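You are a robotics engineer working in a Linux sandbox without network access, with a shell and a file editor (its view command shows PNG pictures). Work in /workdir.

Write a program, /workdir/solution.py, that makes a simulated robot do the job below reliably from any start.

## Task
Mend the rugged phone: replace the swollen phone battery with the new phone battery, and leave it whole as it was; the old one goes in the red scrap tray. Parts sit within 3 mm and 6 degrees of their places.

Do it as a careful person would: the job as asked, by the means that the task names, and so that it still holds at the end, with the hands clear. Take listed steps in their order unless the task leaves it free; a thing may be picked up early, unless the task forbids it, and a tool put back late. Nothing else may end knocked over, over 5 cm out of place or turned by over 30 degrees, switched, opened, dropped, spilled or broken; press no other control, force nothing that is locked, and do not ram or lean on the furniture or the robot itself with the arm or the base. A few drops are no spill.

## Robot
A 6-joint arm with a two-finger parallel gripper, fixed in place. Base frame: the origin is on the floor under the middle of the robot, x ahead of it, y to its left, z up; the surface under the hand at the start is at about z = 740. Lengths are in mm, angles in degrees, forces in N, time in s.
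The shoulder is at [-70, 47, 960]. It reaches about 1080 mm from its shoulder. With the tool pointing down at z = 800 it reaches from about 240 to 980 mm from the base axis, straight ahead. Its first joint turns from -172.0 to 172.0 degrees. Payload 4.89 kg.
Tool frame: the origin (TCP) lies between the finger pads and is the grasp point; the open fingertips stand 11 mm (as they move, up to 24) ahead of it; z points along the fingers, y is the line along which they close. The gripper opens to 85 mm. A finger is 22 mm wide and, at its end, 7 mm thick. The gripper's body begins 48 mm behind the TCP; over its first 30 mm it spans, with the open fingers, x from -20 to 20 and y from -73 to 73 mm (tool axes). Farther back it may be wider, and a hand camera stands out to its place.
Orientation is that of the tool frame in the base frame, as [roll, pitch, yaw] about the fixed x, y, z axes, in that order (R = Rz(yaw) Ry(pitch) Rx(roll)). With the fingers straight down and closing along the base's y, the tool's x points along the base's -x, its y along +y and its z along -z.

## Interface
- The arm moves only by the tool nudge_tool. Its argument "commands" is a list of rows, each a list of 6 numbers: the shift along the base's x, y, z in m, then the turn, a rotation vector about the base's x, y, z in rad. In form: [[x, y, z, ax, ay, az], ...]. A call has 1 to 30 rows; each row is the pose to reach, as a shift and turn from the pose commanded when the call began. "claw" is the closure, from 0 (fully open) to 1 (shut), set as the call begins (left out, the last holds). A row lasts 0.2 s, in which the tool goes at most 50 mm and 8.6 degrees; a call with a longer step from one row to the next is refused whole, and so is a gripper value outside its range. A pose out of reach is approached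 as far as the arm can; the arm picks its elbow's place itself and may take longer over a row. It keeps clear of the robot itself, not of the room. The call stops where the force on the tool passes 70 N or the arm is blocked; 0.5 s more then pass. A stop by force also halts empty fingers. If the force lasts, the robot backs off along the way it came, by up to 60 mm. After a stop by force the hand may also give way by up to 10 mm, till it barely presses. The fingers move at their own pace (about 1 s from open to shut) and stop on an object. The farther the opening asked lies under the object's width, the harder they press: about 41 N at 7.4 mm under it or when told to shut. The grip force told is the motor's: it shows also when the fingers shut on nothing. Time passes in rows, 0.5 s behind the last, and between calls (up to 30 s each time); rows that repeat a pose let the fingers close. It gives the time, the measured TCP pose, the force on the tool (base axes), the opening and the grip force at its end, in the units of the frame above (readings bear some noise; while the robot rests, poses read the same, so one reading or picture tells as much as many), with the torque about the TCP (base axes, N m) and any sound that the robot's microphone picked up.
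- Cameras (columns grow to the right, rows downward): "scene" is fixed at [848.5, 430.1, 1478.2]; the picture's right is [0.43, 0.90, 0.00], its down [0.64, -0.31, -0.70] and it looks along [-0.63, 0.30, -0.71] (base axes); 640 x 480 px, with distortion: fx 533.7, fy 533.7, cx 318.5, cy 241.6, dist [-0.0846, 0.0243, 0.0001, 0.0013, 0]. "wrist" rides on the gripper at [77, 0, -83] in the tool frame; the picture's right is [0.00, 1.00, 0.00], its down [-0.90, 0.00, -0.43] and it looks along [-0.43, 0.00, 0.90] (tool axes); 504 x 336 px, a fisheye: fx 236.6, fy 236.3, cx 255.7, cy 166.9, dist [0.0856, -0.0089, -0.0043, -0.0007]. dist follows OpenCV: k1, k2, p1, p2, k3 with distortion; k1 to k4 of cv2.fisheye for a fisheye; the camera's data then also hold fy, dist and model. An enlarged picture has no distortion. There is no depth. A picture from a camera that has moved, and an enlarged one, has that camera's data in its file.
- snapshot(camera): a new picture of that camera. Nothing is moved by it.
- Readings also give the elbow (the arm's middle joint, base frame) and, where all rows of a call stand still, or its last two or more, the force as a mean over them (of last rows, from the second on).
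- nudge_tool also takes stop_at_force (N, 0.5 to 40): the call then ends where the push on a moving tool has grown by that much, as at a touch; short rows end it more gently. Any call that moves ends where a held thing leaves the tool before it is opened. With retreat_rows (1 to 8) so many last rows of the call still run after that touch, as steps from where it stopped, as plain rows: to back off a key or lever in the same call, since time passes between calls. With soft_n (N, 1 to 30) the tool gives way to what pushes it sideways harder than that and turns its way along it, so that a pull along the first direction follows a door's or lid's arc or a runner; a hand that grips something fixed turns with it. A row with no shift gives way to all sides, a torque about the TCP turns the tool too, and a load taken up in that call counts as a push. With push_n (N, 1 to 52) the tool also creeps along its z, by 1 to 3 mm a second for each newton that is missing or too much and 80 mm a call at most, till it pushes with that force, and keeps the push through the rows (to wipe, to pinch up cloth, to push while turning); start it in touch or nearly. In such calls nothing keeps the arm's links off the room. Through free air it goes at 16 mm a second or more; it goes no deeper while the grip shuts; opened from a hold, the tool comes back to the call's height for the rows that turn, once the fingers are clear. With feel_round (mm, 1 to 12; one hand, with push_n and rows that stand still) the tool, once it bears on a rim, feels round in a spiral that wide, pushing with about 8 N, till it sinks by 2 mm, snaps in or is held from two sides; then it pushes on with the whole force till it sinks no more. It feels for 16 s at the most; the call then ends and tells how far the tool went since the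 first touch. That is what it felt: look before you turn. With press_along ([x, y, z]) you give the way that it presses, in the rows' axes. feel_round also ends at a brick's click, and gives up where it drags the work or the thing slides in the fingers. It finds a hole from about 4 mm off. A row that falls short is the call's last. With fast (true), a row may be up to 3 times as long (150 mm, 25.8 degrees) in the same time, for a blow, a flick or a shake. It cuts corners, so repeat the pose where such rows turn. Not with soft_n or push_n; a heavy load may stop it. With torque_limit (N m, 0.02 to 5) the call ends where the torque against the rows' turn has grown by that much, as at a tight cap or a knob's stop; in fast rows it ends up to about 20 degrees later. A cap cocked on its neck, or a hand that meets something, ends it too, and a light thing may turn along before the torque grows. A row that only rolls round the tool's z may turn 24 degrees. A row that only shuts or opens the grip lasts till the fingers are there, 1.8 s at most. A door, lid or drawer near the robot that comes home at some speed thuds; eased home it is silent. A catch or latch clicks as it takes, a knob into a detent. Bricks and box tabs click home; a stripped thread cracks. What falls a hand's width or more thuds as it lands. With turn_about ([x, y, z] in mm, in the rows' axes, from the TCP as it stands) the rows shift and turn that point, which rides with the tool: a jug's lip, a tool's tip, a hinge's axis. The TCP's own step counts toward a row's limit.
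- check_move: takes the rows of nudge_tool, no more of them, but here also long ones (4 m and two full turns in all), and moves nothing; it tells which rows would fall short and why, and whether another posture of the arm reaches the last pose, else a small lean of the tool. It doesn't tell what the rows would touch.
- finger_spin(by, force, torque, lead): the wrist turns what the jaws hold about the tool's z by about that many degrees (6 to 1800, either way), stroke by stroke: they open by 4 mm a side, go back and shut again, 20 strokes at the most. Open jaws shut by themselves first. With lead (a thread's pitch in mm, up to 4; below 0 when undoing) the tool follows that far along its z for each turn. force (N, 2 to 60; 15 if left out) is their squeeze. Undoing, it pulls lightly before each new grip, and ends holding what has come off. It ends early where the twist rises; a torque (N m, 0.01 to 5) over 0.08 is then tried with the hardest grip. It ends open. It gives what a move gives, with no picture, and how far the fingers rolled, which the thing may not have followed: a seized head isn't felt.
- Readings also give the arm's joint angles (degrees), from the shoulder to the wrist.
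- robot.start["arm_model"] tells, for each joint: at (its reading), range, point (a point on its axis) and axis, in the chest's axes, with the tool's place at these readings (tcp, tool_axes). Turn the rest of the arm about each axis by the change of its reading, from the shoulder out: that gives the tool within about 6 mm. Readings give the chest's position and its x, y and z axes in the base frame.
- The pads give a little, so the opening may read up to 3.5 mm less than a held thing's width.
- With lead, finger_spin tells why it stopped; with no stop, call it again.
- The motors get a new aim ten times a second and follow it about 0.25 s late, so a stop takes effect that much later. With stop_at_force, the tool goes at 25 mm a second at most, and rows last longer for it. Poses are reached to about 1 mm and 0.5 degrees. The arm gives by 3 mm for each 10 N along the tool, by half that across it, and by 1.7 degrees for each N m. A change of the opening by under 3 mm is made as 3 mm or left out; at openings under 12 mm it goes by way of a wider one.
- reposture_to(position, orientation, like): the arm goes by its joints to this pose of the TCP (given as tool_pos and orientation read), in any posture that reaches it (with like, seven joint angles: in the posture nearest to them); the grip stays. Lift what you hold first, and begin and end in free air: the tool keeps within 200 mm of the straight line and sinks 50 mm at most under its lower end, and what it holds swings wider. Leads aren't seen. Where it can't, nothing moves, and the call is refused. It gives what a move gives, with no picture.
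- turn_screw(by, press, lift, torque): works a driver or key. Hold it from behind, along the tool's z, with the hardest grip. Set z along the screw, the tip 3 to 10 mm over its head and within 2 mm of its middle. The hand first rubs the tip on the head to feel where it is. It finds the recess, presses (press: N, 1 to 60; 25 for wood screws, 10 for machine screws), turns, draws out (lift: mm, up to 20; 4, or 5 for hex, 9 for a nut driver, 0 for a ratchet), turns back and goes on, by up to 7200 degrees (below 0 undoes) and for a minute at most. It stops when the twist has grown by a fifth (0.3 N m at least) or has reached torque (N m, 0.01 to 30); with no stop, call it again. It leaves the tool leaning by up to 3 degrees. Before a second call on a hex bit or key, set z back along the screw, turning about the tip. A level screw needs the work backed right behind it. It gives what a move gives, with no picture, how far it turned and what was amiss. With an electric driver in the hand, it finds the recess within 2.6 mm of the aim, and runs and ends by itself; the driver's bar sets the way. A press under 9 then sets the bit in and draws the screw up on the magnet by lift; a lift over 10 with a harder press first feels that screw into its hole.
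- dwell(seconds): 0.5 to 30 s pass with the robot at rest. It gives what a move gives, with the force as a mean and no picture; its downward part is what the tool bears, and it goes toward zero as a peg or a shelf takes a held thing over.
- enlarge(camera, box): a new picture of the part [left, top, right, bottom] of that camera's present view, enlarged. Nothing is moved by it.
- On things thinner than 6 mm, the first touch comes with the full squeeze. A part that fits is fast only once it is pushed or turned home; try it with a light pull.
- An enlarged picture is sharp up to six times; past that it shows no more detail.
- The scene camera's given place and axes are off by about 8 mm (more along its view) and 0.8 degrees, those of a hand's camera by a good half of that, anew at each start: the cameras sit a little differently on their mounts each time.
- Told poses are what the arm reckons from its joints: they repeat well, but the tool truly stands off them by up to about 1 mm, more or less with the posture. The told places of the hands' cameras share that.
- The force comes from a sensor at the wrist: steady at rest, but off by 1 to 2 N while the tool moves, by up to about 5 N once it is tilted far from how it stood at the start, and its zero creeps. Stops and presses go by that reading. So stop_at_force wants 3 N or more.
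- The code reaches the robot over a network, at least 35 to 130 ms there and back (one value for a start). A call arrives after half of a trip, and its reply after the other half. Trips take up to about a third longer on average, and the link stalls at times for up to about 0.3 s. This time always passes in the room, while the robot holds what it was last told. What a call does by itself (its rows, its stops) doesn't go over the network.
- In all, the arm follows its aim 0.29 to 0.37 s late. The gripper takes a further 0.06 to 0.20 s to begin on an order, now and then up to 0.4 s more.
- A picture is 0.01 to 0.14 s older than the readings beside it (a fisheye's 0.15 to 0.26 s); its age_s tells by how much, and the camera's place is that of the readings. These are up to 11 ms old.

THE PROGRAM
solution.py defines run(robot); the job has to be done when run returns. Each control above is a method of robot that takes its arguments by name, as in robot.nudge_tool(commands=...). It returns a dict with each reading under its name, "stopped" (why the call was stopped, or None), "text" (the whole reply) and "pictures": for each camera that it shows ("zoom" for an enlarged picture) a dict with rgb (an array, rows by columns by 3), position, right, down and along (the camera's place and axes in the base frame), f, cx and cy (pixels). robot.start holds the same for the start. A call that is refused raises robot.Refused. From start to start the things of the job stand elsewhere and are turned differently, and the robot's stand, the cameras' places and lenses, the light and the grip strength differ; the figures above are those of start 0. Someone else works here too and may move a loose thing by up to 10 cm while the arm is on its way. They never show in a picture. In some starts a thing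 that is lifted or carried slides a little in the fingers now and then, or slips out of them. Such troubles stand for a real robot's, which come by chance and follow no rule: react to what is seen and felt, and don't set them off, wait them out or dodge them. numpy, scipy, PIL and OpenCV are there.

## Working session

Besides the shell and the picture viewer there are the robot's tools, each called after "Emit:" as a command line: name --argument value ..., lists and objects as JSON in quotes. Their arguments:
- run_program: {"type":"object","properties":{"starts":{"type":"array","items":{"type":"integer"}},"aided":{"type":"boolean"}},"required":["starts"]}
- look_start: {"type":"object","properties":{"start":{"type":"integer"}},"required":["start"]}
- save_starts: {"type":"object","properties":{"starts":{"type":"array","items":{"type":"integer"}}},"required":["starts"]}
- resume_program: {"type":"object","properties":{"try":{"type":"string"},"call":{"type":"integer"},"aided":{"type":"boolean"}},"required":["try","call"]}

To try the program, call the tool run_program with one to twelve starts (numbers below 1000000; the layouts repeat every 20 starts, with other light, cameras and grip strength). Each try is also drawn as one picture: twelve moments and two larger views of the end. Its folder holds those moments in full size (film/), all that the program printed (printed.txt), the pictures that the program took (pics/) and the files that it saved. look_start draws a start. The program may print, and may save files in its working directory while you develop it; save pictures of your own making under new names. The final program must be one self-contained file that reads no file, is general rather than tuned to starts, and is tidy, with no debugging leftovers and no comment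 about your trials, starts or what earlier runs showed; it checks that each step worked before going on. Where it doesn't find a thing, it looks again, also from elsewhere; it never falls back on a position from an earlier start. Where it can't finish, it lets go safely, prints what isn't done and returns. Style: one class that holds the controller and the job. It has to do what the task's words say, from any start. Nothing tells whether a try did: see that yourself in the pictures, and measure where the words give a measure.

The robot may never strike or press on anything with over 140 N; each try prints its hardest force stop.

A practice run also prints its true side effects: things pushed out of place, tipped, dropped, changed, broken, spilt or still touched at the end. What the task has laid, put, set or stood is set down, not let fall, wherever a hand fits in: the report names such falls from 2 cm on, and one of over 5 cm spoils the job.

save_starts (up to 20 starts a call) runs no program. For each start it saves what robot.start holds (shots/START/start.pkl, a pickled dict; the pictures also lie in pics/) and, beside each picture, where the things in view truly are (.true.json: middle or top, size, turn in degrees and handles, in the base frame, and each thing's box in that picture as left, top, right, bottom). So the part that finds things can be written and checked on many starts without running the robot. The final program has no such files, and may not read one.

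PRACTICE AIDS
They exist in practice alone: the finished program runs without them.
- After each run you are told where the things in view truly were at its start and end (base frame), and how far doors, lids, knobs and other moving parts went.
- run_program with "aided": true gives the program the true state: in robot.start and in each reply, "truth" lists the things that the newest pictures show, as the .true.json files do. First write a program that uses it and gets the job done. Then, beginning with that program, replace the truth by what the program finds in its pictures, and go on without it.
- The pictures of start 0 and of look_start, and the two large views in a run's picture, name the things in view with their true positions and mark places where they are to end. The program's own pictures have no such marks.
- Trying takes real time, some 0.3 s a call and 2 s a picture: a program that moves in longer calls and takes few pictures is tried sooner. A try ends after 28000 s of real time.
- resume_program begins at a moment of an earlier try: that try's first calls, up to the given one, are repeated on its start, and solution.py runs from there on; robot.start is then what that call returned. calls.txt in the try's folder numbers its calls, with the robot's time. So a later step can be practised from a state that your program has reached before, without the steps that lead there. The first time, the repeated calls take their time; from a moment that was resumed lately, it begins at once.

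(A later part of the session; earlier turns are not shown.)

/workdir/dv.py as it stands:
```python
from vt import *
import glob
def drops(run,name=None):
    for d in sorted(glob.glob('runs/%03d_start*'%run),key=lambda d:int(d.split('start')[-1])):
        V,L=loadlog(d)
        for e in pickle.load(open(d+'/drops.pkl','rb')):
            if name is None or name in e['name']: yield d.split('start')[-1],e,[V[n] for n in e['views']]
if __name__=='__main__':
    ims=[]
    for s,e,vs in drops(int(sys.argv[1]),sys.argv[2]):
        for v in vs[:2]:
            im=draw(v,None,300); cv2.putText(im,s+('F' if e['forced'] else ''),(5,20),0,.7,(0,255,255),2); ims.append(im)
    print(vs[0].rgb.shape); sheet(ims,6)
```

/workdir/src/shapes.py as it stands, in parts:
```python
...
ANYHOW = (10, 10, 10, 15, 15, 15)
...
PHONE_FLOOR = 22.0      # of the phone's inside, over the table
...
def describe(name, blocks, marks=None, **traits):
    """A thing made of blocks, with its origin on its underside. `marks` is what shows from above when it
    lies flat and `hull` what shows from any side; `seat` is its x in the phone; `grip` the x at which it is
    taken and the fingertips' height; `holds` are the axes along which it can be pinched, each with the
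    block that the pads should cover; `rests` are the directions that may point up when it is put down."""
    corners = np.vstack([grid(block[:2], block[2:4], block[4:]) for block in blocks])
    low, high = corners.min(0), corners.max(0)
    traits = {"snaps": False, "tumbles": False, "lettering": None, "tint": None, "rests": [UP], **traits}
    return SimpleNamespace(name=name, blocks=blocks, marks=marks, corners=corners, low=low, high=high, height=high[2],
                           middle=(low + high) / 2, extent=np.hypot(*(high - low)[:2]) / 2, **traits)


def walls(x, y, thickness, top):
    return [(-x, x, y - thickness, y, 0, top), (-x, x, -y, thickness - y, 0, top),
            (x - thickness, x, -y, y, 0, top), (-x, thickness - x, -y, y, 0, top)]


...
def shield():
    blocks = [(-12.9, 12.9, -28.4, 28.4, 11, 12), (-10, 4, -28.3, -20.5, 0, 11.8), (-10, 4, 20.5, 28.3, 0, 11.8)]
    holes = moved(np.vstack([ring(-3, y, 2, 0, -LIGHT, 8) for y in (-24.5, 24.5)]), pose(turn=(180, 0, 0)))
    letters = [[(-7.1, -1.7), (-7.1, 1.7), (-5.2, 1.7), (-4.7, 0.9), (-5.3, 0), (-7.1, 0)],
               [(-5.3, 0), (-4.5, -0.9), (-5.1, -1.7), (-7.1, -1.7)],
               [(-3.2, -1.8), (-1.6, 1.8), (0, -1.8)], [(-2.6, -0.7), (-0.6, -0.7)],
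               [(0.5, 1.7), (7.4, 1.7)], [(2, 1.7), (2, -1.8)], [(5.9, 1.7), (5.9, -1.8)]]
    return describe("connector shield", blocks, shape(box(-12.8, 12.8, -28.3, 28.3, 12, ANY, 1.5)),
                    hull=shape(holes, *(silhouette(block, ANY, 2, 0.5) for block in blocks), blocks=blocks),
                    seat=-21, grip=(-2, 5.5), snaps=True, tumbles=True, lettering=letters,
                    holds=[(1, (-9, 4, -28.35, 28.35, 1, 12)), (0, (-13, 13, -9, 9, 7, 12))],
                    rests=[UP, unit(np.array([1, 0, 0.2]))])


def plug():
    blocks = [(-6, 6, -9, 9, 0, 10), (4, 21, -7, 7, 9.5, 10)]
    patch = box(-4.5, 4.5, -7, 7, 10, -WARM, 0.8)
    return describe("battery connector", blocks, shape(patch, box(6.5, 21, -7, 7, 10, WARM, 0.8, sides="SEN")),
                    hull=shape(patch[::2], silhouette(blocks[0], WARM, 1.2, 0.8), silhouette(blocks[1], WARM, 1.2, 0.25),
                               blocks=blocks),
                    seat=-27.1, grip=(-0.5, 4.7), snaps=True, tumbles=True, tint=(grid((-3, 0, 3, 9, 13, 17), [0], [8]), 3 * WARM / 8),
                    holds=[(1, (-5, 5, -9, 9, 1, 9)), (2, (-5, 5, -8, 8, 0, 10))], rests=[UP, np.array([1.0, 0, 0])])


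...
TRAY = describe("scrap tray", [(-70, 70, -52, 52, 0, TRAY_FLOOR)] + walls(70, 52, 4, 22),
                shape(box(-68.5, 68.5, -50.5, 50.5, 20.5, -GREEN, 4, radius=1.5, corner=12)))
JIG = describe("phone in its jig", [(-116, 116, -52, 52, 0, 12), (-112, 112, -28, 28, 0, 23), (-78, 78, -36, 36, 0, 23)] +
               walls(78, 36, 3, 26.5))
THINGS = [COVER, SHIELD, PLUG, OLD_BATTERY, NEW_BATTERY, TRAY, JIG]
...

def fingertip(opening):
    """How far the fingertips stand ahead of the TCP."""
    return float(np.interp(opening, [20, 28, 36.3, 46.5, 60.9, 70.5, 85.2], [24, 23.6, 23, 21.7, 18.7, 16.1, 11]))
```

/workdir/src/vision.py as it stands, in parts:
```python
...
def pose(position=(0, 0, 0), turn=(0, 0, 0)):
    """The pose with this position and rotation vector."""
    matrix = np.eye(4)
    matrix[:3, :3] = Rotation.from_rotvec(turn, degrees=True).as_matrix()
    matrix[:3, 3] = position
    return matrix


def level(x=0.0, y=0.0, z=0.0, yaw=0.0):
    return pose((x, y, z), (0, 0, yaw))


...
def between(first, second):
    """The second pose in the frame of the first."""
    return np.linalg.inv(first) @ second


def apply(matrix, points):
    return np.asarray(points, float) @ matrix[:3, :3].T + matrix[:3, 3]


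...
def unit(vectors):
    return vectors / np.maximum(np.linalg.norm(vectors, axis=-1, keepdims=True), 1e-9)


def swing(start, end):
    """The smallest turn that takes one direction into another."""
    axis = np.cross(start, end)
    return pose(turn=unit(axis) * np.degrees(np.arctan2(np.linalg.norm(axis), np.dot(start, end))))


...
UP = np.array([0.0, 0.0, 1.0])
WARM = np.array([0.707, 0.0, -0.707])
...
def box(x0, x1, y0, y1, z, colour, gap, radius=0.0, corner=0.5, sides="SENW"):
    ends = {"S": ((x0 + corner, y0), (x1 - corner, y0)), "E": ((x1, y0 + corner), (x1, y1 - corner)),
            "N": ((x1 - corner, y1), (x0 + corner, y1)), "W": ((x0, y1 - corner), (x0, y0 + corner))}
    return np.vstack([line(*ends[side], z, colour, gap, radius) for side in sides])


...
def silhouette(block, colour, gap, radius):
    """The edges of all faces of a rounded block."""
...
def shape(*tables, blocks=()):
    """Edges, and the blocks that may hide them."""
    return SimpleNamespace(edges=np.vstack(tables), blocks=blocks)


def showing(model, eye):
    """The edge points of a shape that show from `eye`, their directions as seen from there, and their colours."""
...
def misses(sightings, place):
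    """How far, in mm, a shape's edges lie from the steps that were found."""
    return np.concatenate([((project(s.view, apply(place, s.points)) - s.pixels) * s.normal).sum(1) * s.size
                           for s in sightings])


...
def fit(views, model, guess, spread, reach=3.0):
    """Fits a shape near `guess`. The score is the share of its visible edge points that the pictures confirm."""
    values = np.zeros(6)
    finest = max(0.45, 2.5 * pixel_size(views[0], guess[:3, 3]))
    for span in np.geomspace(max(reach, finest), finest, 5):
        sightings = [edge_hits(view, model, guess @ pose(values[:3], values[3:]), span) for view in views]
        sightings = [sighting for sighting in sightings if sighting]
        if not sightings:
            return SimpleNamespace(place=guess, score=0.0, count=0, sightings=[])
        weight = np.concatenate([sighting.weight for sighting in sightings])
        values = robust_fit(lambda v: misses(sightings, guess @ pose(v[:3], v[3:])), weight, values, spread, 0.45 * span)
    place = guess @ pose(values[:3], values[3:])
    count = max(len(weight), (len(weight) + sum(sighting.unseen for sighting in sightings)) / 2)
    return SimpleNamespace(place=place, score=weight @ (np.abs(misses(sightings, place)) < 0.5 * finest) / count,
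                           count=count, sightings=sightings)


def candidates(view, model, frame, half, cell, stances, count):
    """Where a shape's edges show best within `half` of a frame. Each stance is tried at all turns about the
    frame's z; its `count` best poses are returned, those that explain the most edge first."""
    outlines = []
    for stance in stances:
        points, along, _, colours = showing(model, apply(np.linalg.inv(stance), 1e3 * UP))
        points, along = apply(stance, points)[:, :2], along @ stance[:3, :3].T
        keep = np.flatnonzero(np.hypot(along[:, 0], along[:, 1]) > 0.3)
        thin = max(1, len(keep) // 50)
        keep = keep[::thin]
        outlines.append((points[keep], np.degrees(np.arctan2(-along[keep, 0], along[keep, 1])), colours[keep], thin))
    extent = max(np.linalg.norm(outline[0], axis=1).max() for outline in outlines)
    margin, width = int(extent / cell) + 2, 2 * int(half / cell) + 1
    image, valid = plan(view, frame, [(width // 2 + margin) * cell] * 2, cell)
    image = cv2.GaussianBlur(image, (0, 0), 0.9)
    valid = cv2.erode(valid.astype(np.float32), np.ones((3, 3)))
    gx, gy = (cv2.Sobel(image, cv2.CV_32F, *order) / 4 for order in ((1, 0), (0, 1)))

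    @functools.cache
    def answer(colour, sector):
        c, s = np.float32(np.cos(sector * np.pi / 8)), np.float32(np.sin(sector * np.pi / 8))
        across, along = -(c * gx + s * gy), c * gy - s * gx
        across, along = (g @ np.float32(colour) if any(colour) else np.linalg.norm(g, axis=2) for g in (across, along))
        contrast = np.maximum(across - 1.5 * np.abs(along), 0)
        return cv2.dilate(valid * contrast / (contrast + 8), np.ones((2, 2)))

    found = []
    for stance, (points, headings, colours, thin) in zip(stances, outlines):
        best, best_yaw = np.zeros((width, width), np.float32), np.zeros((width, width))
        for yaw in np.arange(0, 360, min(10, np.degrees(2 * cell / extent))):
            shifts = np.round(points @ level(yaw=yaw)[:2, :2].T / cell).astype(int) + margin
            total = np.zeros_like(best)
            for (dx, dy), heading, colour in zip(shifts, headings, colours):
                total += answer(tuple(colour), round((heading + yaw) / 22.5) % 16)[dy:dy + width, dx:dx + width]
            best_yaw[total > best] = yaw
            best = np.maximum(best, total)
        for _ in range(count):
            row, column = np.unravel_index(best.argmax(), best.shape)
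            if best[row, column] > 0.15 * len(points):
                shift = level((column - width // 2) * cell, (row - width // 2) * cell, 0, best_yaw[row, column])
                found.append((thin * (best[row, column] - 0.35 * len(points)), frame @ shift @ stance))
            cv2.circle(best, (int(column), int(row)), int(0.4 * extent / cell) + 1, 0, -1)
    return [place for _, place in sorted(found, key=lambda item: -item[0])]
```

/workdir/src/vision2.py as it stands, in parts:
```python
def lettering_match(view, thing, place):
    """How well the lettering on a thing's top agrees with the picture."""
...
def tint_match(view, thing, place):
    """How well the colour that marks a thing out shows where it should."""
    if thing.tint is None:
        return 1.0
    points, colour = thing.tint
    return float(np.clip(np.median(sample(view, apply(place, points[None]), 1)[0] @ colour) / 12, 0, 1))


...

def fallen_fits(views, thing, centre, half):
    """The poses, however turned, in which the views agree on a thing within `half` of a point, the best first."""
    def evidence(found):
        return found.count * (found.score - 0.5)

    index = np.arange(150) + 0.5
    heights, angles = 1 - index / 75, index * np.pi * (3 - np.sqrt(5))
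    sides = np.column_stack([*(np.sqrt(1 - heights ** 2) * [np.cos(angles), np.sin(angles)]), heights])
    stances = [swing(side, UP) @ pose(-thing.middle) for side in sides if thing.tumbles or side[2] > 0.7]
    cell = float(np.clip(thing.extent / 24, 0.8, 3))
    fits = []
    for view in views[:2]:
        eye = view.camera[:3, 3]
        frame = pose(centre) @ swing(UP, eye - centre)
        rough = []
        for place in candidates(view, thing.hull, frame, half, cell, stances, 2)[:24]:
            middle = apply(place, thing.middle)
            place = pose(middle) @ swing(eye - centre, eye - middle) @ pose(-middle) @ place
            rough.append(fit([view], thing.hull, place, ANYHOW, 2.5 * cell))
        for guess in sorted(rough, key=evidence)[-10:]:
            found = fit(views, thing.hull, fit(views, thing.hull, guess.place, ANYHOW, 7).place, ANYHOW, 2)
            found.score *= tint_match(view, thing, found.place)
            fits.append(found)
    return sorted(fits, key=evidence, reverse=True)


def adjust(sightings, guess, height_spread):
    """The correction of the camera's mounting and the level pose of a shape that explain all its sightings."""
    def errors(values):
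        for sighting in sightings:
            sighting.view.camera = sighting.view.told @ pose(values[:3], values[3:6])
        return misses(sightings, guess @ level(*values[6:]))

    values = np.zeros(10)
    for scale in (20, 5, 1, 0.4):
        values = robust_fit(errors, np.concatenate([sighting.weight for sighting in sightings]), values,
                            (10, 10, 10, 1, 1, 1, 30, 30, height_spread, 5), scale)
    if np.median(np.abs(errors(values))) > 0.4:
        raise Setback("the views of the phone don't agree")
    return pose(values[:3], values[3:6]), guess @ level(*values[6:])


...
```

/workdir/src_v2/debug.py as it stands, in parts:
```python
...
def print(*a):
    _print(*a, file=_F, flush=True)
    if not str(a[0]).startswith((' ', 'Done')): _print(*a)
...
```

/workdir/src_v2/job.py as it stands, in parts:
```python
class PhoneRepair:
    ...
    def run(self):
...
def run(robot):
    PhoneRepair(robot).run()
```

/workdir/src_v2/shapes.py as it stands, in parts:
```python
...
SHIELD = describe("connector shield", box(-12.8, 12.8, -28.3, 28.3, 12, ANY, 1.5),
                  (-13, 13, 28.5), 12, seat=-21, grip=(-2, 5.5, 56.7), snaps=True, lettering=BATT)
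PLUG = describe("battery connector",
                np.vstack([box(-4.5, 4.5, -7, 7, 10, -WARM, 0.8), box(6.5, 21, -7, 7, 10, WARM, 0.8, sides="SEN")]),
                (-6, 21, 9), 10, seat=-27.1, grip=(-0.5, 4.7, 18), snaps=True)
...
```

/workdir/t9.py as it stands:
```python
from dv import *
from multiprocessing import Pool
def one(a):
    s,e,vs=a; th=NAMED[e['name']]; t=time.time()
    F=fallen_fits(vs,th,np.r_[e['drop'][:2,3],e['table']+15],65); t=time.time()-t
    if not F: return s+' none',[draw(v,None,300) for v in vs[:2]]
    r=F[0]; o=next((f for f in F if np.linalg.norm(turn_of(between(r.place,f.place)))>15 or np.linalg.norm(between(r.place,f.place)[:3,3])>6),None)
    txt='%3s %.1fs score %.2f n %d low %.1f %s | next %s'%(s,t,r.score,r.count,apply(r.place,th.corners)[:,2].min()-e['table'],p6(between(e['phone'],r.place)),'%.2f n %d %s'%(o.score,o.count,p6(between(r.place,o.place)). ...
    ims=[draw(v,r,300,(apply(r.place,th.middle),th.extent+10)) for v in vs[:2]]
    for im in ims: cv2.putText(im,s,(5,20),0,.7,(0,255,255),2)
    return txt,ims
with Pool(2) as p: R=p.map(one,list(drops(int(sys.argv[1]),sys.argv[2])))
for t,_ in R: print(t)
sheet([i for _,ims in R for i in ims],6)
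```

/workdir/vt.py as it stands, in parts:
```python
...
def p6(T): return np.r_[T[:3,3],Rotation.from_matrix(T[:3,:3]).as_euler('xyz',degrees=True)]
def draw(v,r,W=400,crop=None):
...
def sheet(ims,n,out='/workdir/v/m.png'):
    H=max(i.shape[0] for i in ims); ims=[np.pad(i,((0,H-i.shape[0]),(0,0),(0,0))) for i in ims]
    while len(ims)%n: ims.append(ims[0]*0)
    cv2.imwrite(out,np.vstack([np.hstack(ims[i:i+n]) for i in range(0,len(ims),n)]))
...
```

```bash
cd /workdir; python3 - <<'E'
import re
p='src/vision.py'; s=open(p).read()
old=s[s.index("    outlines = []\n    for stance in stances:"):s.index("    extent = max(np.linalg.norm(outline[0]")]
new='''    outlines = []
    for stance in stances:
        points, along, _, colours = showing(model, apply(np.linalg.inv(stance), 1e3 * UP))
        points, along = apply(stance, points)[:, :2], along @ stance[:3, :3].T
        keep = []
        for index in np.flatnonzero(np.hypot(along[:, 0], along[:, 1]) > 0.3):
            if np.all(np.linalg.norm(points[keep] - points[index], axis=1) > 1.8 * cell):
                keep.append(index)
        outlines.append((points[keep], np.degrees(np.arctan2(-along[keep, 0], along[keep, 1])), colours[keep]))
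'''
s=s.replace(old,new).replace("for stance, (points, headings, colours, thin) in","for stance, (points, headings, colours) in").replace("found.append((thin * (best[row, column] - 0.35 * len(points)), frame @ shift @ stance))","found.append((best[row, column] - 0.35 * len(points), frame @ shift @ stance))")
open(p,'w').write(s)
p='src/shapes.py'; s=open(p).read()
s=s.replace('''JIG = describe("phone in its jig", [(-116, 116, -52, 52, 0, 12), (-112, 112, -28, 28, 0, 23), (-78, 78, -36, 36, 0, 23)] +
               walls(78, 36, 3, 26.5))''','''JIG = describe("phone in its jig", [(-116, 116, -52, 52, 0, 12), (-112, -78, -28, 28, 0, 23), (78, 112, -28, 28, 0, 23),
                                    (-78, 78, -36, 36, 0, PHONE_FLOOR)] + walls(78, 36, 3, 26.5))''')
s=s.replace('''def fingertip(''','''def distance_to(thing, place, points):
    """How far points are from a thing's blocks; negative inside them."""
    local, blocks = apply(np.linalg.inv(place), points)[..., None, :], np.array(thing.blocks)
    return np.maximum(blocks[:, ::2] - local, local - blocks[:, 1::2]).max(-1).min(-1)


def fingertip(''')
open(p,'w').write(s)
p='src/vision2.py'; s=open(p).read()
old=s[s.index("def fallen_fits"):s.index("def adjust")]
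new='''def fallen_fits(views, thing, centre, half, room):
    """The poses, however turned, in which the views agree on a thing within `half` of a point, the best first.
    `room` tells how far points are from the thing's surroundings, on which it has to rest."""
    def evidence(found):
        return found.count * (found.score - 0.5)

    def landed(place, eye):
        steps = np.arange(-40, 40)[:, None] * unit(apply(place, thing.middle) - eye)
        free = room(apply(place, outside) + steps[:, None]).min(1) > -1
        return pose(steps[free.argmin()]) @ place

    outside = thing.hull.edges[:, :3]
    index = np.arange(150) + 0.5
    heights, angles = 1 - index / 75, index * np.pi * (3 - np.sqrt(5))
    sides = np.column_stack([*(np.sqrt(1 - heights ** 2) * [np.cos(angles), np.sin(angles)]), heights])
    stances = [swing(side, UP) @ pose(-thing.middle) for side in sides if thing.tumbles or side[2] > 0.7]
    cell = float(np.clip(thing.extent / 24, 0.8, 3))
    fits = []
    for view in views[:2]:
        eye = view.camera[:3, 3]
        frame = pose(centre) @ swing(UP, eye - centre)
        rough = []
        for place in candidates(view, thing.hull, frame, half, cell, stances, 2)[:24]:
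            middle = apply(place, thing.middle)
            place = pose(middle) @ swing(eye - centre, eye - middle) @ pose(-middle) @ place
            rough.append(fit([view], thing.hull, landed(place, eye), ANYHOW, 2.5 * cell))
        for guess in sorted(rough, key=evidence)[-10:]:
            found = fit(views, thing.hull, fit(views, thing.hull, guess.place, ANYHOW, 7).place, ANYHOW, 2)
            found.score *= tint_match(view, thing, found.place)
            if -4 < room(apply(found.place, outside)).min() < 14:
                fits.append(found)
    return sorted(fits, key=evidence, reverse=True)


'''
s=s.replace(old,new); open(p,'w').write(s)
p='t9.py'; s=open(p).read()
s=s.replace("F=fallen_fits(vs,th,np.r_[e['drop'][:2,3],e['table']+15],65)","room=lambda P: np.min([P[...,2]-e['table'],distance_to(JIG,e['phone']@level(z=-22),P),distance_to(TRAY,e['tray'],P)],axis=0)\n    F=fallen_fits(vs,th,np.r_[e['drop'][:2,3],e['table']+15],70,room)")
open(p,'w').write(s)
E
export OMP_NUM_THREADS=1 OPENBLAS_NUM_THREADS=1; python3 t9.py 15 shield
```

```text
  0 24.5s score 0.87 n 292 low -0.3 [-70.02 -38.31  -6.87  30.65  -6.32  14.21] | next 0.84 n 285 [   0.    0.    0.   -0.    0. -180.]
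  1 22.3s score 0.64 n 451 low 4.5 [-89.24 -42.8   14.94 102.43  32.6    6.6 ] | next 0.63 n 363 [ -3. -21. -27.  88. -10. -48.]
  3 23.6s score 0.89 n 390 low -0.3 [-21.9  -72.69  -9.89 179.31  -0.16  75.21] | next 0.63 n 386 [ -0.  -0.  -0.  -0.  -1. 180.]
  4 21.9s score 0.94 n 309 low -0.3 [-46.4  -92.87 -13.23 -18.54  -0.6  -31.24] | next 0.90 n 303 [  0.   0.   0.  -0.   0. 180.]
  5 22.3s score 0.84 n 300 low -0.6 [-70.57 -37.74  -7.88  30.62  -1.85  -1.85] | next 0.84 n 287 [  -0.   -0.   -0.    0.   -0. -180.]
  6 21.3s score 0.90 n 322 low -0.3 [-57.75 -47.04  -8.09  28.9   20.88 -15.07] | next 0.91 n 304 [ -0.  -0.   0.   0.   0. 180.]
  7 18.5s score 0.68 n 366 low 0.7 [-185.36  -98.22   -9.06  179.71    0.5  -125.87] | next 0.51 n 349 [-117.  -16.  -12.    1.  -79. -128.]
  8 16.5s score 0.80 n 384 low 0.8 [-87.76 -79.37  -3.06 167.21  -0.71 177.55] | next 0.57 n 302 [  4.   0.  12. 178.  27.  -1.]
  9 22.2s score 0.88 n 293 low 12.2 [-64.45 -75.09  -7.8   -3.92   1.48  -6.24] | next 0.86 n 287 [   0.    0.    0.   -0.    0. -180.]
 10 21.4s score 0.59 n 488 low 17.9 [ -5.31 -54.16  17.1  -74.   -67.37 -14.79] | next 0.58 n 489 [ -7.  19.  -0.  -0.   0. -12.]
 11 23.9s score 0.61 n 353 low 11.7 [-103.67  -14.38    5.05  175.19   79.31   -4.68] | next 0.59 n 400 [  8.  76.  55. -13.  15. 178.]
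 13 19.2s score 0.93 n 301 low -0.9 [-40.07 -40.72  -9.47  27.08  10.74 -20.15] | next 0.91 n 287 [  0.  -0.   0.  -0.   0. 180.]
```

View /workdir/v/m.png

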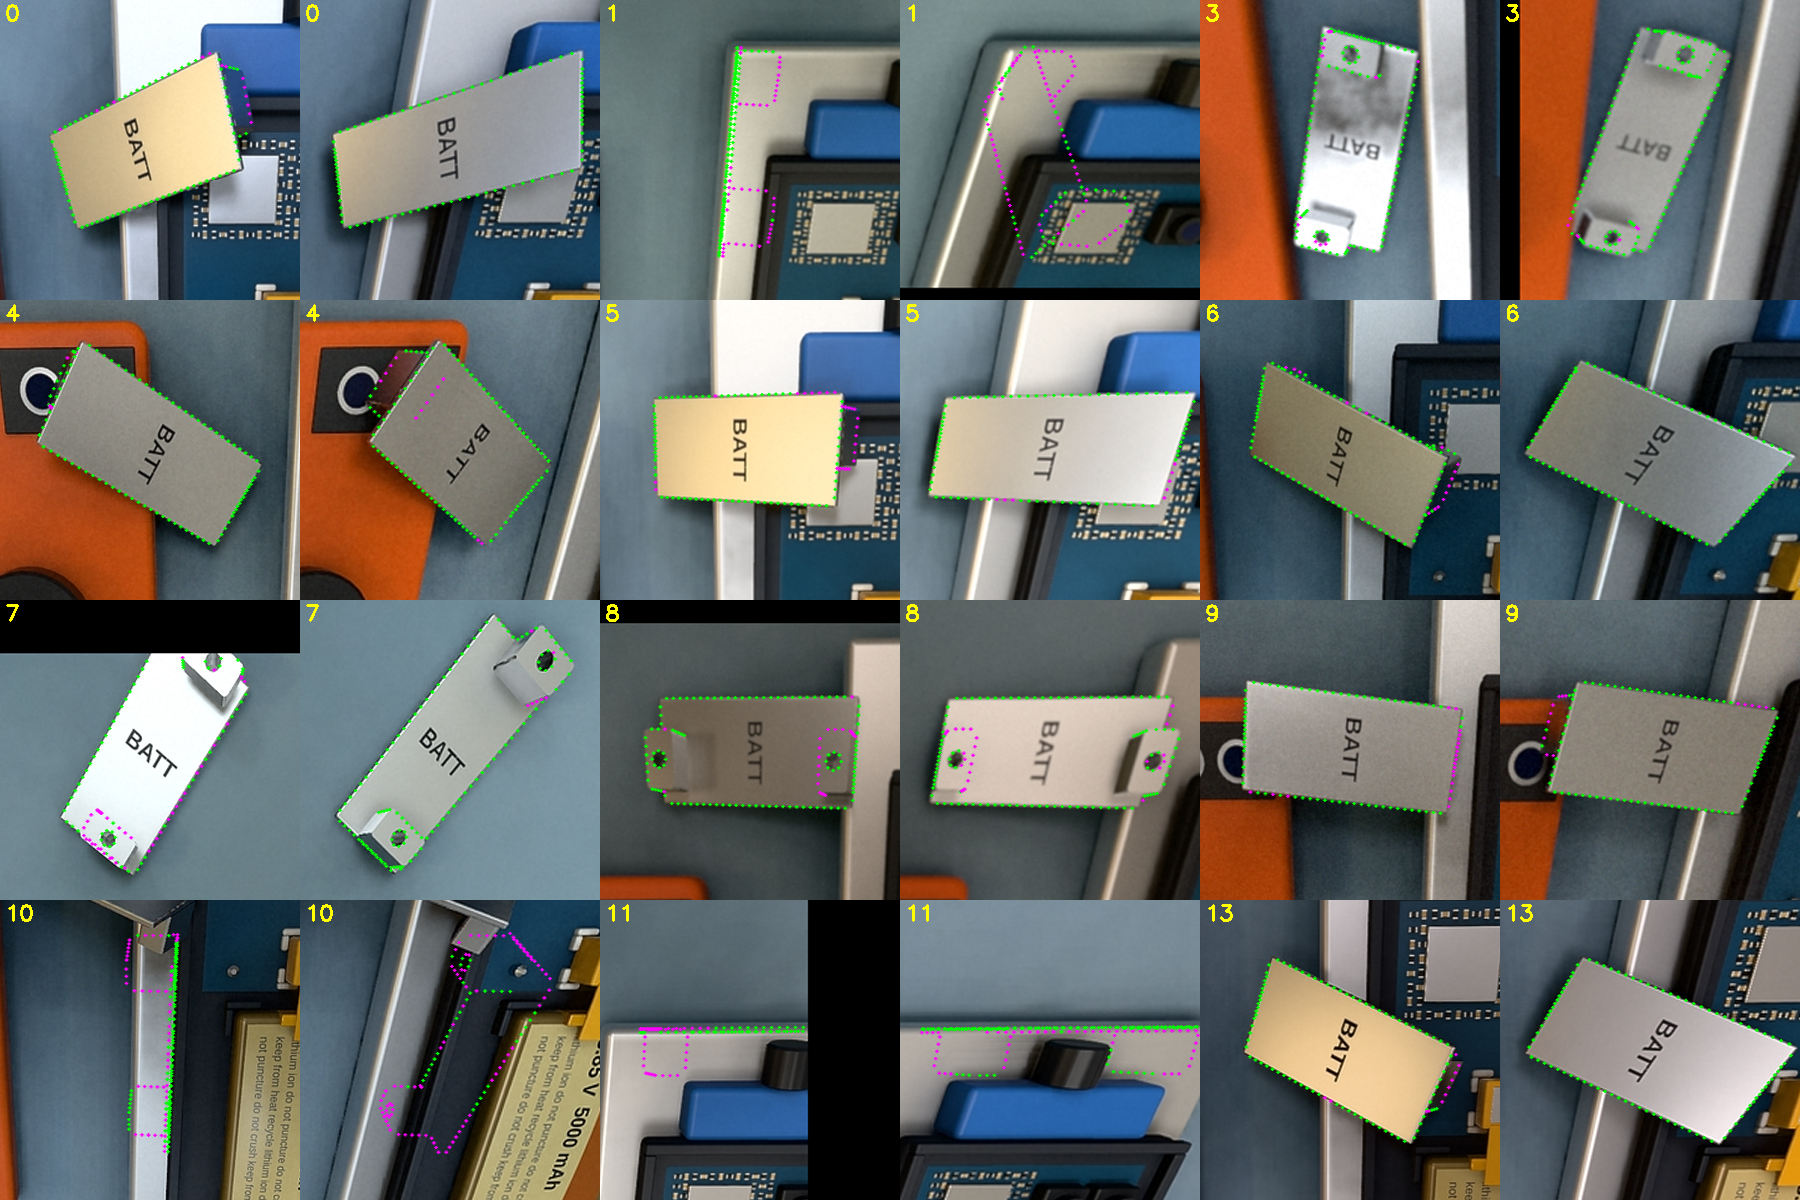

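```bash
cd /workdir; python3 - <<'E'
p='src/vision.py'; s=open(p).read()
old=s[s.index("    count = max(len(weight), (len(weight) + sum("):s.index("def candidates")]
new='''    agreed = np.array([s.weight @ (np.abs(misses([s], place)) < 0.5 * finest) for s in sightings])
    seen = np.array([len(s.weight) for s in sightings])
    count = max(seen.sum(), (seen.sum() + sum(s.unseen for s in sightings)) / 2)
    return SimpleNamespace(place=place, score=min(agreed.sum() / count, (agreed / seen).min() + 0.12), count=count,
                           sightings=sightings)


'''
s=s.replace(old,new)
s=s.replace('''The score is the share of its visible edge points that the pictures confirm."""''','''The score is the share of its visible edge points that the pictures confirm;
    it is never much better than that of the worst picture."""''')
open(p,'w').write(s)
p='src/vision2.py'; s=open(p).read()
s=s.replace("for side in sides if thing.tumbles or side[2] > 0.7]","for side in sides if thing.shows(side[2])]")
open(p,'w').write(s)
p='src/shapes.py'; s=open(p).read()
s=s.replace('"tumbles": False','"shows": lambda z: z > 0.7').replace("snaps=True, tumbles=True, lettering","snaps=True, shows=lambda z: abs(z) > 0.2, lettering").replace("snaps=True, tumbles=True, tint","snaps=True, shows=lambda z: True, tint")
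open(p,'w').write(s)
E
export OMP_NUM_THREADS=1 OPENBLAS_NUM_THREADS=1; python3 t9.py 15 shield; python3 t9.py 15 "battery conn"
```

```text
  0 15.7s score 0.87 n 292 low -0.3 [-70.02 -38.31  -6.87  30.65  -6.32  14.21] | next 0.84 n 285 [   0.    0.    0.   -0.    0. -180.]
  1 18.6s score 0.38 n 240 low 23.0 [-98.17 -18.47   5.08   6.26  16.84 179.9 ] | next 0.42 n 369 [ -9.  23. -18.   9.   6. -90.]
  3 20.4s score 0.89 n 390 low -0.3 [-21.9  -72.69  -9.89 179.31  -0.16  75.21] | next 0.63 n 386 [ -0.  -0.  -0.  -0.  -1. 180.]
  4 17.2s score 0.94 n 309 low -0.3 [-46.4  -92.87 -13.23 -18.54  -0.6  -31.24] | next 0.90 n 303 [  0.   0.   0.  -0.   0. 180.]
  5 17.2s score 0.84 n 300 low -0.6 [-70.57 -37.74  -7.88  30.62  -1.85  -1.85] | next 0.83 n 287 [  -0.   -0.   -0.    0.   -1. -180.]
  6 20.4s score 0.90 n 322 low -0.3 [-57.75 -47.04  -8.09  28.9   20.88 -15.07] | next 0.91 n 304 [  0.  -0.   0.   0.   0. 180.]
  7 19.5s score 0.68 n 366 low 0.7 [-185.36  -98.22   -9.06  179.71    0.5  -125.87] | next 0.42 n 367 [  -2.   -0.   -0.   -0.   -8. -180.]
  8 20.6s score 0.80 n 384 low 0.8 [-87.76 -79.37  -3.06 167.21  -0.71 177.55] | next 0.52 n 301 [-91.  50. -11. 180.  62.  87.]
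  9 20.7s score 0.88 n 293 low 12.2 [-64.45 -75.09  -7.8   -3.92   1.48  -6.24] | next 0.86 n 287 [   0.    0.    0.   -0.    0. -180.]
 10 20.7s score 0.59 n 439 low 4.6 [-80.31 -39.54   0.53 108.39 -80.25 -18.15] | next 0.54 n 300 [ 34. -92.  -4.   0.  18.   8.]
 11 20.0s score 0.57 n 382 low -1.9 [-159.42  -89.37  -14.91   -1.19   71.55  166.02] | next 0.54 n 372 [ -26.   14.  -75. -161.  -49.  170.]
 13 20.5s score 0.93 n 301 low -0.9 [-40.07 -40.72  -9.47  27.08  10.74 -20.15] | next 0.91 n 287 [  0.  -0.   0.  -0.   0. 180.]
  0 26.2s score 0.93 n 357 low -0.8 [ 164.37  -68.04  -22.72   -0.26    0.18 -158.84] | next 0.63 n 256 [ -2.   0.  10. 179. -29.   0.]
  1 24.3s score 0.34 n 115 low -5.0 [  67.41 -104.49   -6.4  -101.39   41.8   -85.69] | next 0.25 n 212 [-50.  15. 109.  98. -21.  80.]
  3 25.6s score 0.92 n 266 low -1.2 [ 194.61 -102.21  -12.9  -179.62   -2.53 -104.2 ] | next 
  4 25.4s score 0.97 n 342 low -1.4 [ 41.59 -67.12 -23.1    0.73  -1.41 -27.33] | next 
  5 25.7s score 0.73 n 260 low -0.7 [ 32.16 -79.04 -13.67  90.14  -0.4  125.65] | next 0.37 n 255 [ 2. -1. -0. -3.  1. 43.]
  6 27.0s score 0.71 n 251 low 0.0 [ 47.82 -63.1  -15.95 143.26 -89.83  43.13] | next 0.48 n 343 [  1.   0.  11. 179.   4.  -2.]
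  7 25.9s score 0.80 n 335 low 21.7 [ 19.61 -34.55   1.73 -13.24  -0.1    3.94] | next 0.43 n 275 [  -2.    0.    7. -162.  -34.   -9.]
  8 25.3s score 0.88 n 253 low -0.4 [ 133.62  -87.15  -12.09 -179.79   -2.53 -125.41] | next 
  9 27.4s score 0.89 n 294 low -0.5 [ 111.8   -73.9   -12.27 -179.98   -2.26 -159.38] | next 0.29 n 255 [-3.  0.  2. -5. 46. -6.]
 10 24.4s score 0.92 n 261 low -0.7 [  31.98  -74.5   -12.06 -177.48   -2.32 -149.72] | next 0.59 n 253 [ -0.  -2.   1. -18.  -1.  -1.]
 11 25.9s score 0.52 n 302 low 0.4 [  -2.99  -70.18  -12.31   91.78   -0.1  -161.44] | next 0.34 n 330 [ -1.  -3.   4. -27.   0.  -4.]
```

```bash
cd /workdir; cat > t10.py <<'E'
from dv import *
ims=[]
for s,e,vs in drops(15):
    if (s in('1','10','11') and 'shield' in e['name']) or (s in ('11',) and 'battery conn' in e['name']):
        for v in vs:
            im=draw(v,None,450); cv2.putText(im,s,(5,20),0,.7,(0,255,255),2); ims.append(im)
sheet(ims,3)
E
python3 t10.py
```

```text
(no output)
```

View /workdir/v/m.png

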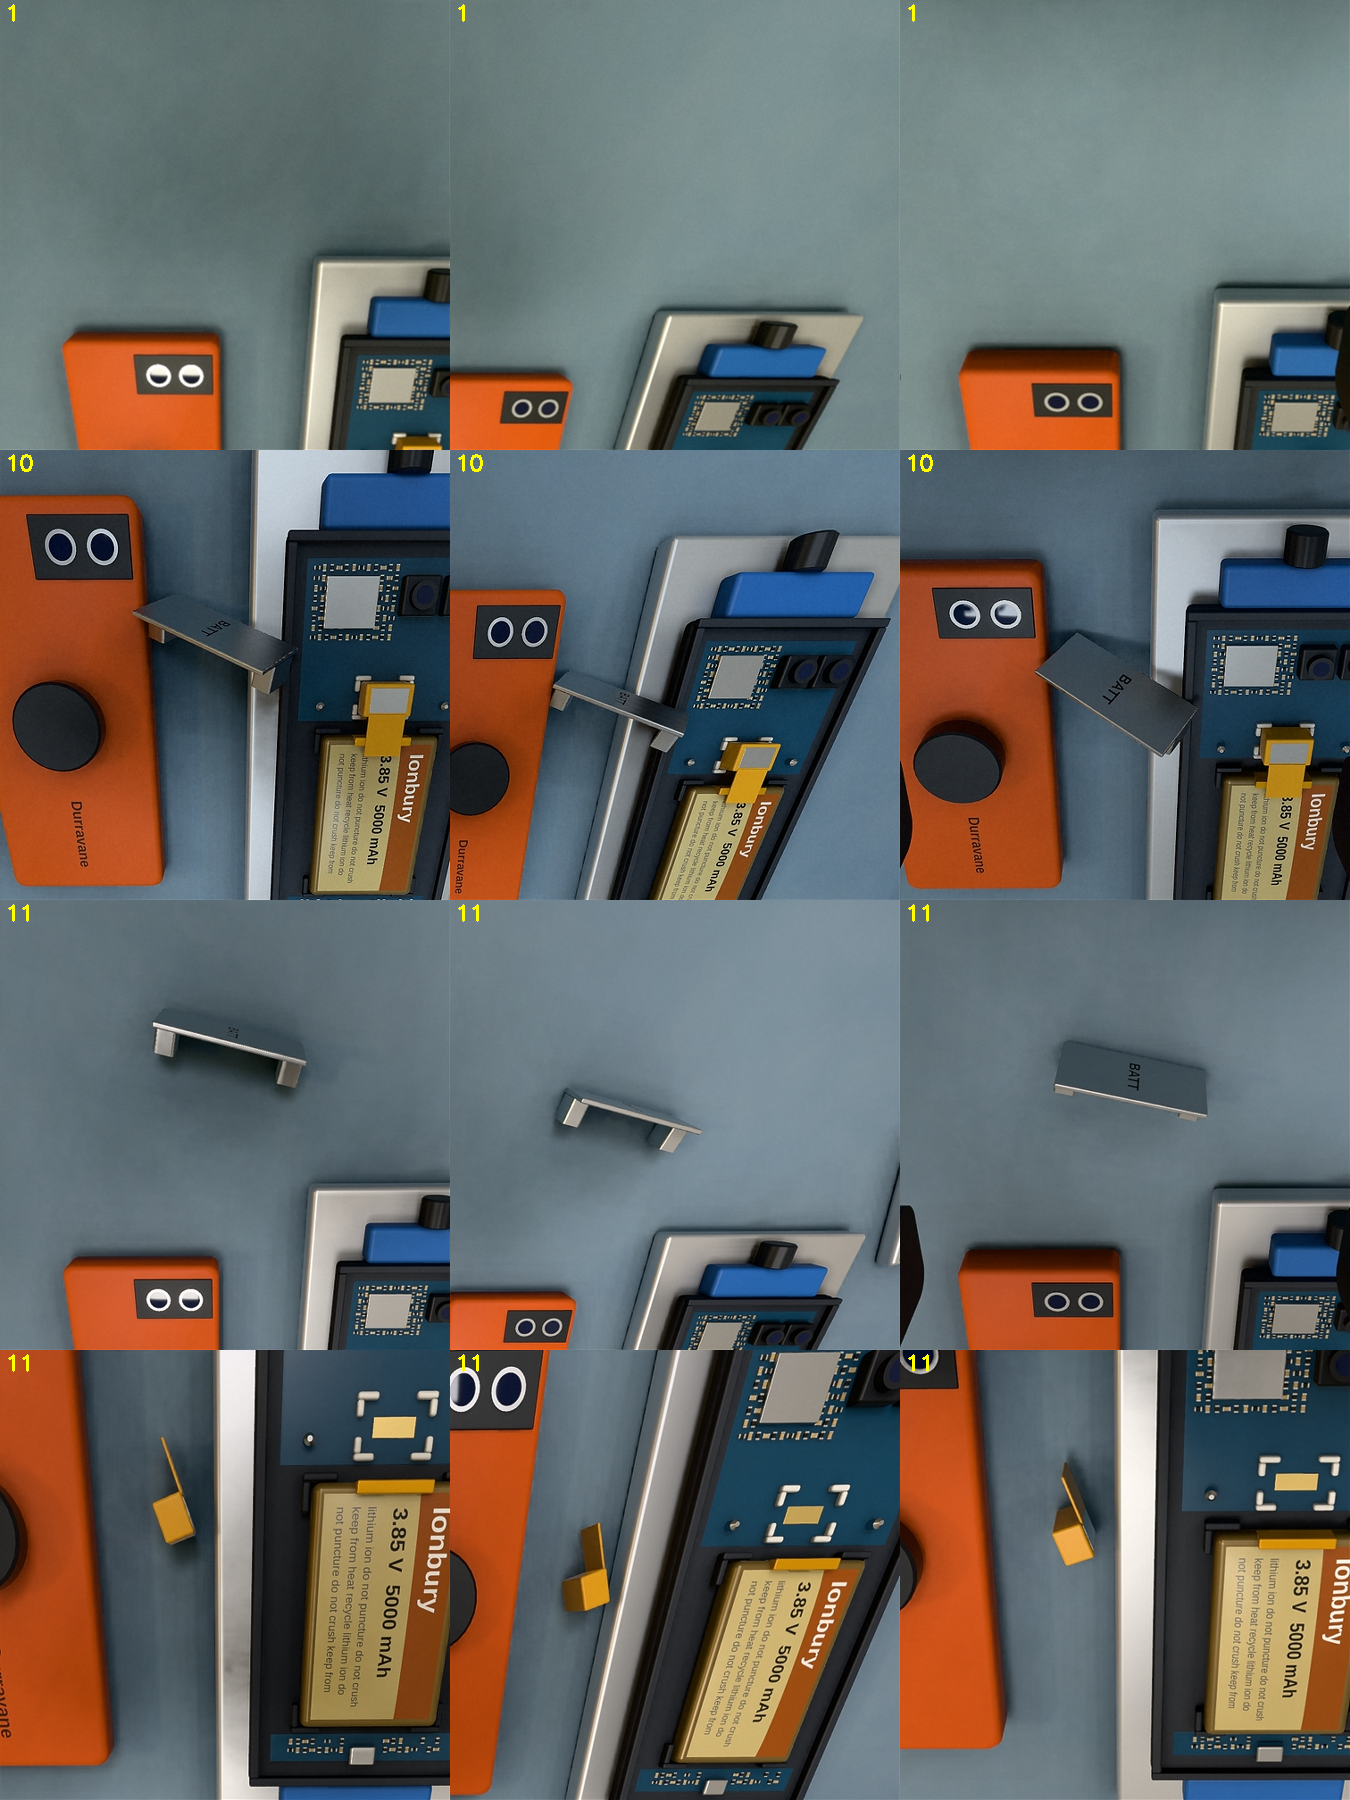

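```bash
cd /workdir; cat > t11.py <<'E'
from dv import *
P={'3':[-21.9,-72.69,-9.89,179.31,-0.16,75.21],'7':[-185.36,-98.22,-9.06,179.71,0.5,-125.87],'8':[-87.76,-79.37,-3.06,167.21,-0.71,177.55],'11':[-159.42,-89.37,-14.91,-1.19,71.55,166.02],'0':[-70.02,-38.31,-6.87,30.65,-6.32,14.21]}
for s,e,vs in drops(15,'shield'):
    if s in P:
        T=pose(P[s][:3]); T[:3,:3]=Rotation.from_euler('xyz',P[s][3:],degrees=True).as_matrix(); T=e['phone']@T
        for v in vs:
            print(s,[round(lettering_match(v,SHIELD,T@level(z=11.5)@pose(turn=t)@level(z=-11.5)),2) for t in ((0,0,0),(0,0,180),(180,0,0),(0,180,0))])
        if s=='11':
            r=fit(vs,SHIELD.hull,T@level(yaw=180),ANYHOW,2); print(r.score,p6(between(e['phone'],r.place))); ims=[draw(v,r,450,(apply(r.place,SHIELD.middle),42)) for v in vs]
for s,e,vs in drops(15,'battery conn'):
    if s=='11':
        T=pose([-2.99,-70.18,-12.31]); T[:3,:3]=Rotation.from_euler('xyz',[91.78,-0.1,-161.44],degrees=True).as_matrix(); T=e['phone']@T
        r=fit(vs,PLUG.hull,T,ANYHOW,2); print(r.score,p6(between(e['phone'],r.place)),[tint_match(v,PLUG,r.place) for v in vs]); ims+=[draw(v,r,450,(apply(r.place,PLUG.middle),22)) for v in vs]
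sheet(ims,3)
import cProfile,pstats
room=lambda P: P[...,2]-e['table']
cProfile.run("fallen_fits(vs,PLUG,np.r_[e['drop'][:2,3],e['table']+15],70,room)",'/tmp/pr'); pstats.Stats('/tmp/pr').sort_stats('tottime').print_stats(8)
E
python3 t11.py | cut -c1-150
```

```text
0 [0.88, 0.24, 0.52, 0.25]
0 [0.92, 0.32, 0.54, 0.28]
0 [0.86, 0.21, 0.4, 0.23]
3 [0.23, 0.5, 0.27, 0.87]
3 [0.29, 0.51, 0.4, 0.86]
3 [0.26, 0.5, 0.39, 0.86]
7 [0.29, 0.53, 0.36, 0.93]
7 [0.28, 0.53, 0.32, 0.92]
7 [0.27, 0.54, 0.24, 0.92]
8 [0.27, 0.54, 0.35, 0.91]
8 [0.27, 0.54, 0.35, 0.89]
8 [0.27, 0.54, 0.3, 0.91]
11 [0.24, 0.52, 0.23, 0.17]
11 [0.1, 0.09, 0.07, 0.05]
11 [0.2, 0.79, 0.28, 0.52]
0.6317179262575019 [-159.4   -89.16  -14.82    2.37  -71.5   -15.02]
0.5042936869397455 [  -2.97  -70.17  -12.36   91.8    -0.37 -161.43] [1.0, 1.0, 1.0]
Thu Dec 24 14:41:45 2026    /tmp/pr

         2375251 function calls in 21.863 seconds

   Ordered by: internal time
   List reduced from 218 to 8 due to restriction <8>

   ncalls  tottime  percall  cumtime  percall filename:lineno(function)
        2   14.186    7.093   17.325    8.663 <string>:353(candidates)
   804808    1.363    0.000    1.363    0.000 {built-in method builtins.round}
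      864    1.335    0.002    1.335    0.002 {GaussianBlur}
    33544    0.700    0.000    0.917    0.000 <string>:13(pose)
   100122    0.635    0.000    0.635    0.000 {method 'reduce' of 'numpy.ufunc' objects}
    27912    0.574    0.000    0.574    0.000 <string>:249(project)
    32038    0.342    0.000    0.352    0.000 <string>:42(apply)
      840    0.257    0.000    3.224    0.004 <string>:288(edge_hits)
```

View /workdir/v/m.png

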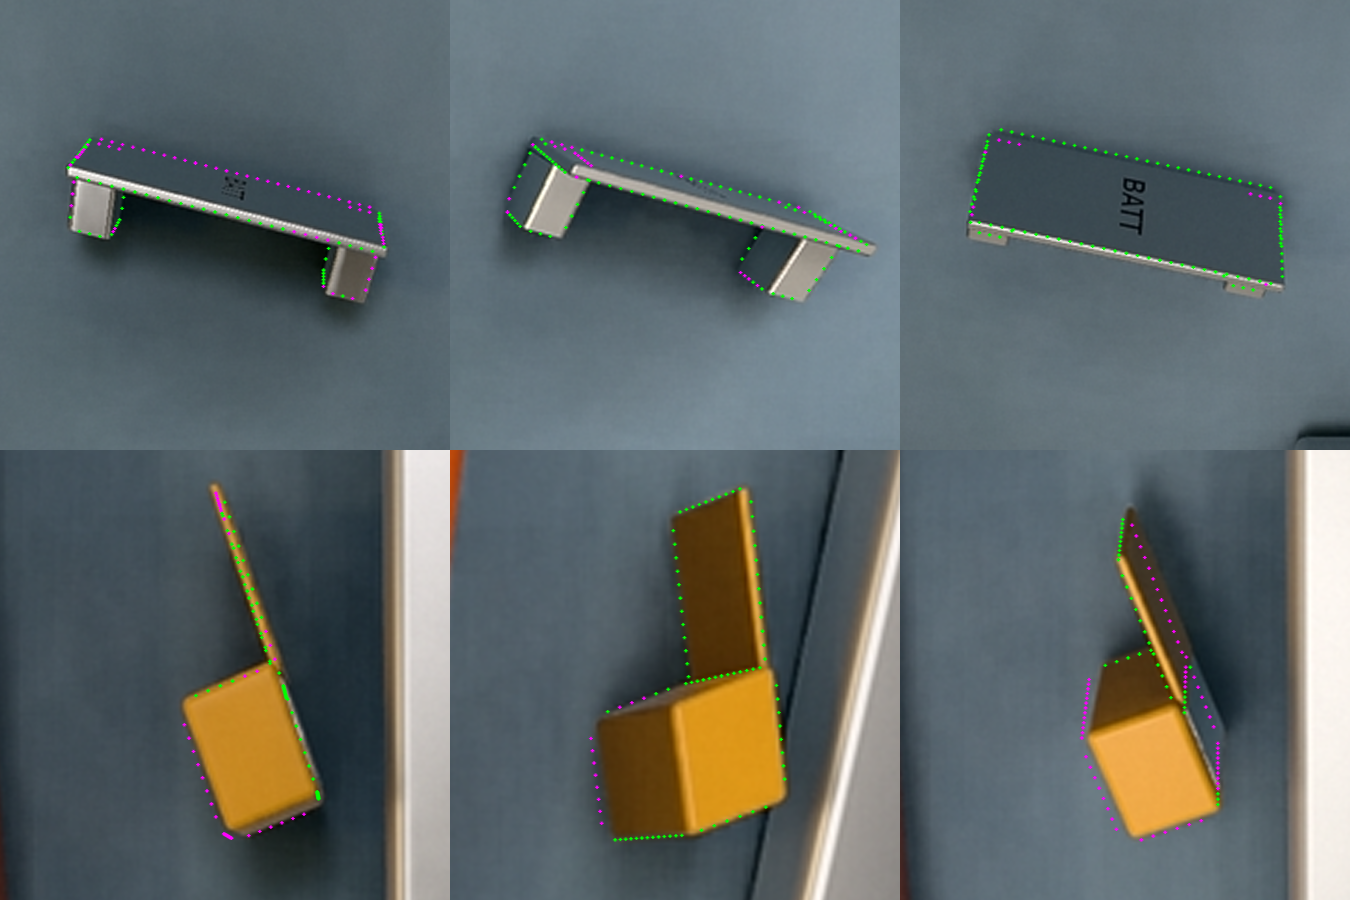

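```bash
cd /workdir; cat > t12.py <<'E'
from dv import *
P={'0':[164.37,-68.04,-22.72,-0.26,0.18,-158.84],'3':[194.61,-102.21,-12.9,-179.62,-2.53,-104.2],'4':[41.59,-67.12,-23.1,0.73,-1.41,-27.33],'5':[32.16,-79.04,-13.67,90.14,-0.4,125.65],'6':[47.82,-63.1,-15.95,143.26,-89.83,43.13],'7':[19.61,-34.55,1.73,-13.24,-0.1,3.94],'8':[133.62,-87.15,-12.09,-179.79,-2.53,-125.41],'11':[-2.99,-70.18,-12.31,91.78,-0.1,-161.44],'10':[31.98,-74.5,-12.06,-177.48,-2.32,-149.72]}
D=[]
for s,e,vs in drops(15,'battery conn'):
    if s in P:
        T=pose(P[s][:3]); T[:3,:3]=Rotation.from_euler('xyz',P[s][3:],degrees=True).as_matrix(); D.append((s,e,vs,e['phone']@T))
def model(z1,f0,f1,pz,fx,r,hx,hy):
    blocks=[(-hx,hx,-hy,hy,0,z1),(4,fx,-7,7,f0,f1)]
    return shape(box(-4.5,4.5,-7,7,pz,-WARM,1.6),silhouette(blocks[0],WARM,1.2,r),silhouette(blocks[1],WARM,1.2,(f1-f0)/2),blocks=blocks)
def ev(p,show=False):
    m=model(*p); t=0
    for s,e,vs,T in D:
        r=fit(vs,m,T,ANYHOW,1.5); w=np.concatenate([x.weight for x in r.sightings]); t+=(w*np.exp(-(misses(r.sightings,r.place)/.2)**2)).sum()/len(w)
        if show: print(s,round(r.score,2),p6(between(e['phone'],r.place)))
    return t/len(D)
p=np.array([9,8.5,9.3,9.4,21,.8,6,9]); best=ev(p); print(best)
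for it in range(3):
    for i in range(len(p)):
        for d in (.2,-.2):
            while True:
                q=p.copy(); q[i]+=d
                if q[2]-q[1]<.15 or q[5]<.1: break
                v=ev(q)
                if v>best+.001: best,p=v,q
                else: break
    print(p,best,flush=True)
ev(p,True)
E
export OMP_NUM_THREADS=1 OPENBLAS_NUM_THREADS=1; python3 t12.py
```

```text
0.6115245828410099
[ 9.2  8.5  9.5  9.4 21.   0.8  6.   9. ] 0.6369426908634802
[ 9.4  8.5  9.5  9.6 21.   0.8  6.   9. ] 0.6409488327162691
[ 9.4  8.5  9.5  9.6 21.   0.8  6.   9. ] 0.6409488327162691
0 0.9 [ 164.27  -68.15  -22.24    0.09   -0.77 -158.88]
3 0.96 [ 194.62 -102.28  -13.16  179.69   -1.33 -104.08]
4 0.98 [ 41.6  -67.18 -22.68   0.41  -1.78 -27.34]
5 0.79 [ 32.16 -78.82 -13.51  90.28  -0.46 123.61]
6 0.81 [ 48.12 -63.08 -16.07 179.16 -87.98   7.43]
7 0.89 [ 19.65 -34.46   2.15 -13.41  -0.69   4.32]
8 0.95 [ 133.57  -87.18  -12.54 -179.56   -1.86 -125.39]
10 0.95 [  32.03  -74.65  -12.48 -178.63   -1.61 -149.36]
11 0.76 [  -3.15  -69.37  -12.78   90.64   -0.11 -161.46]
```

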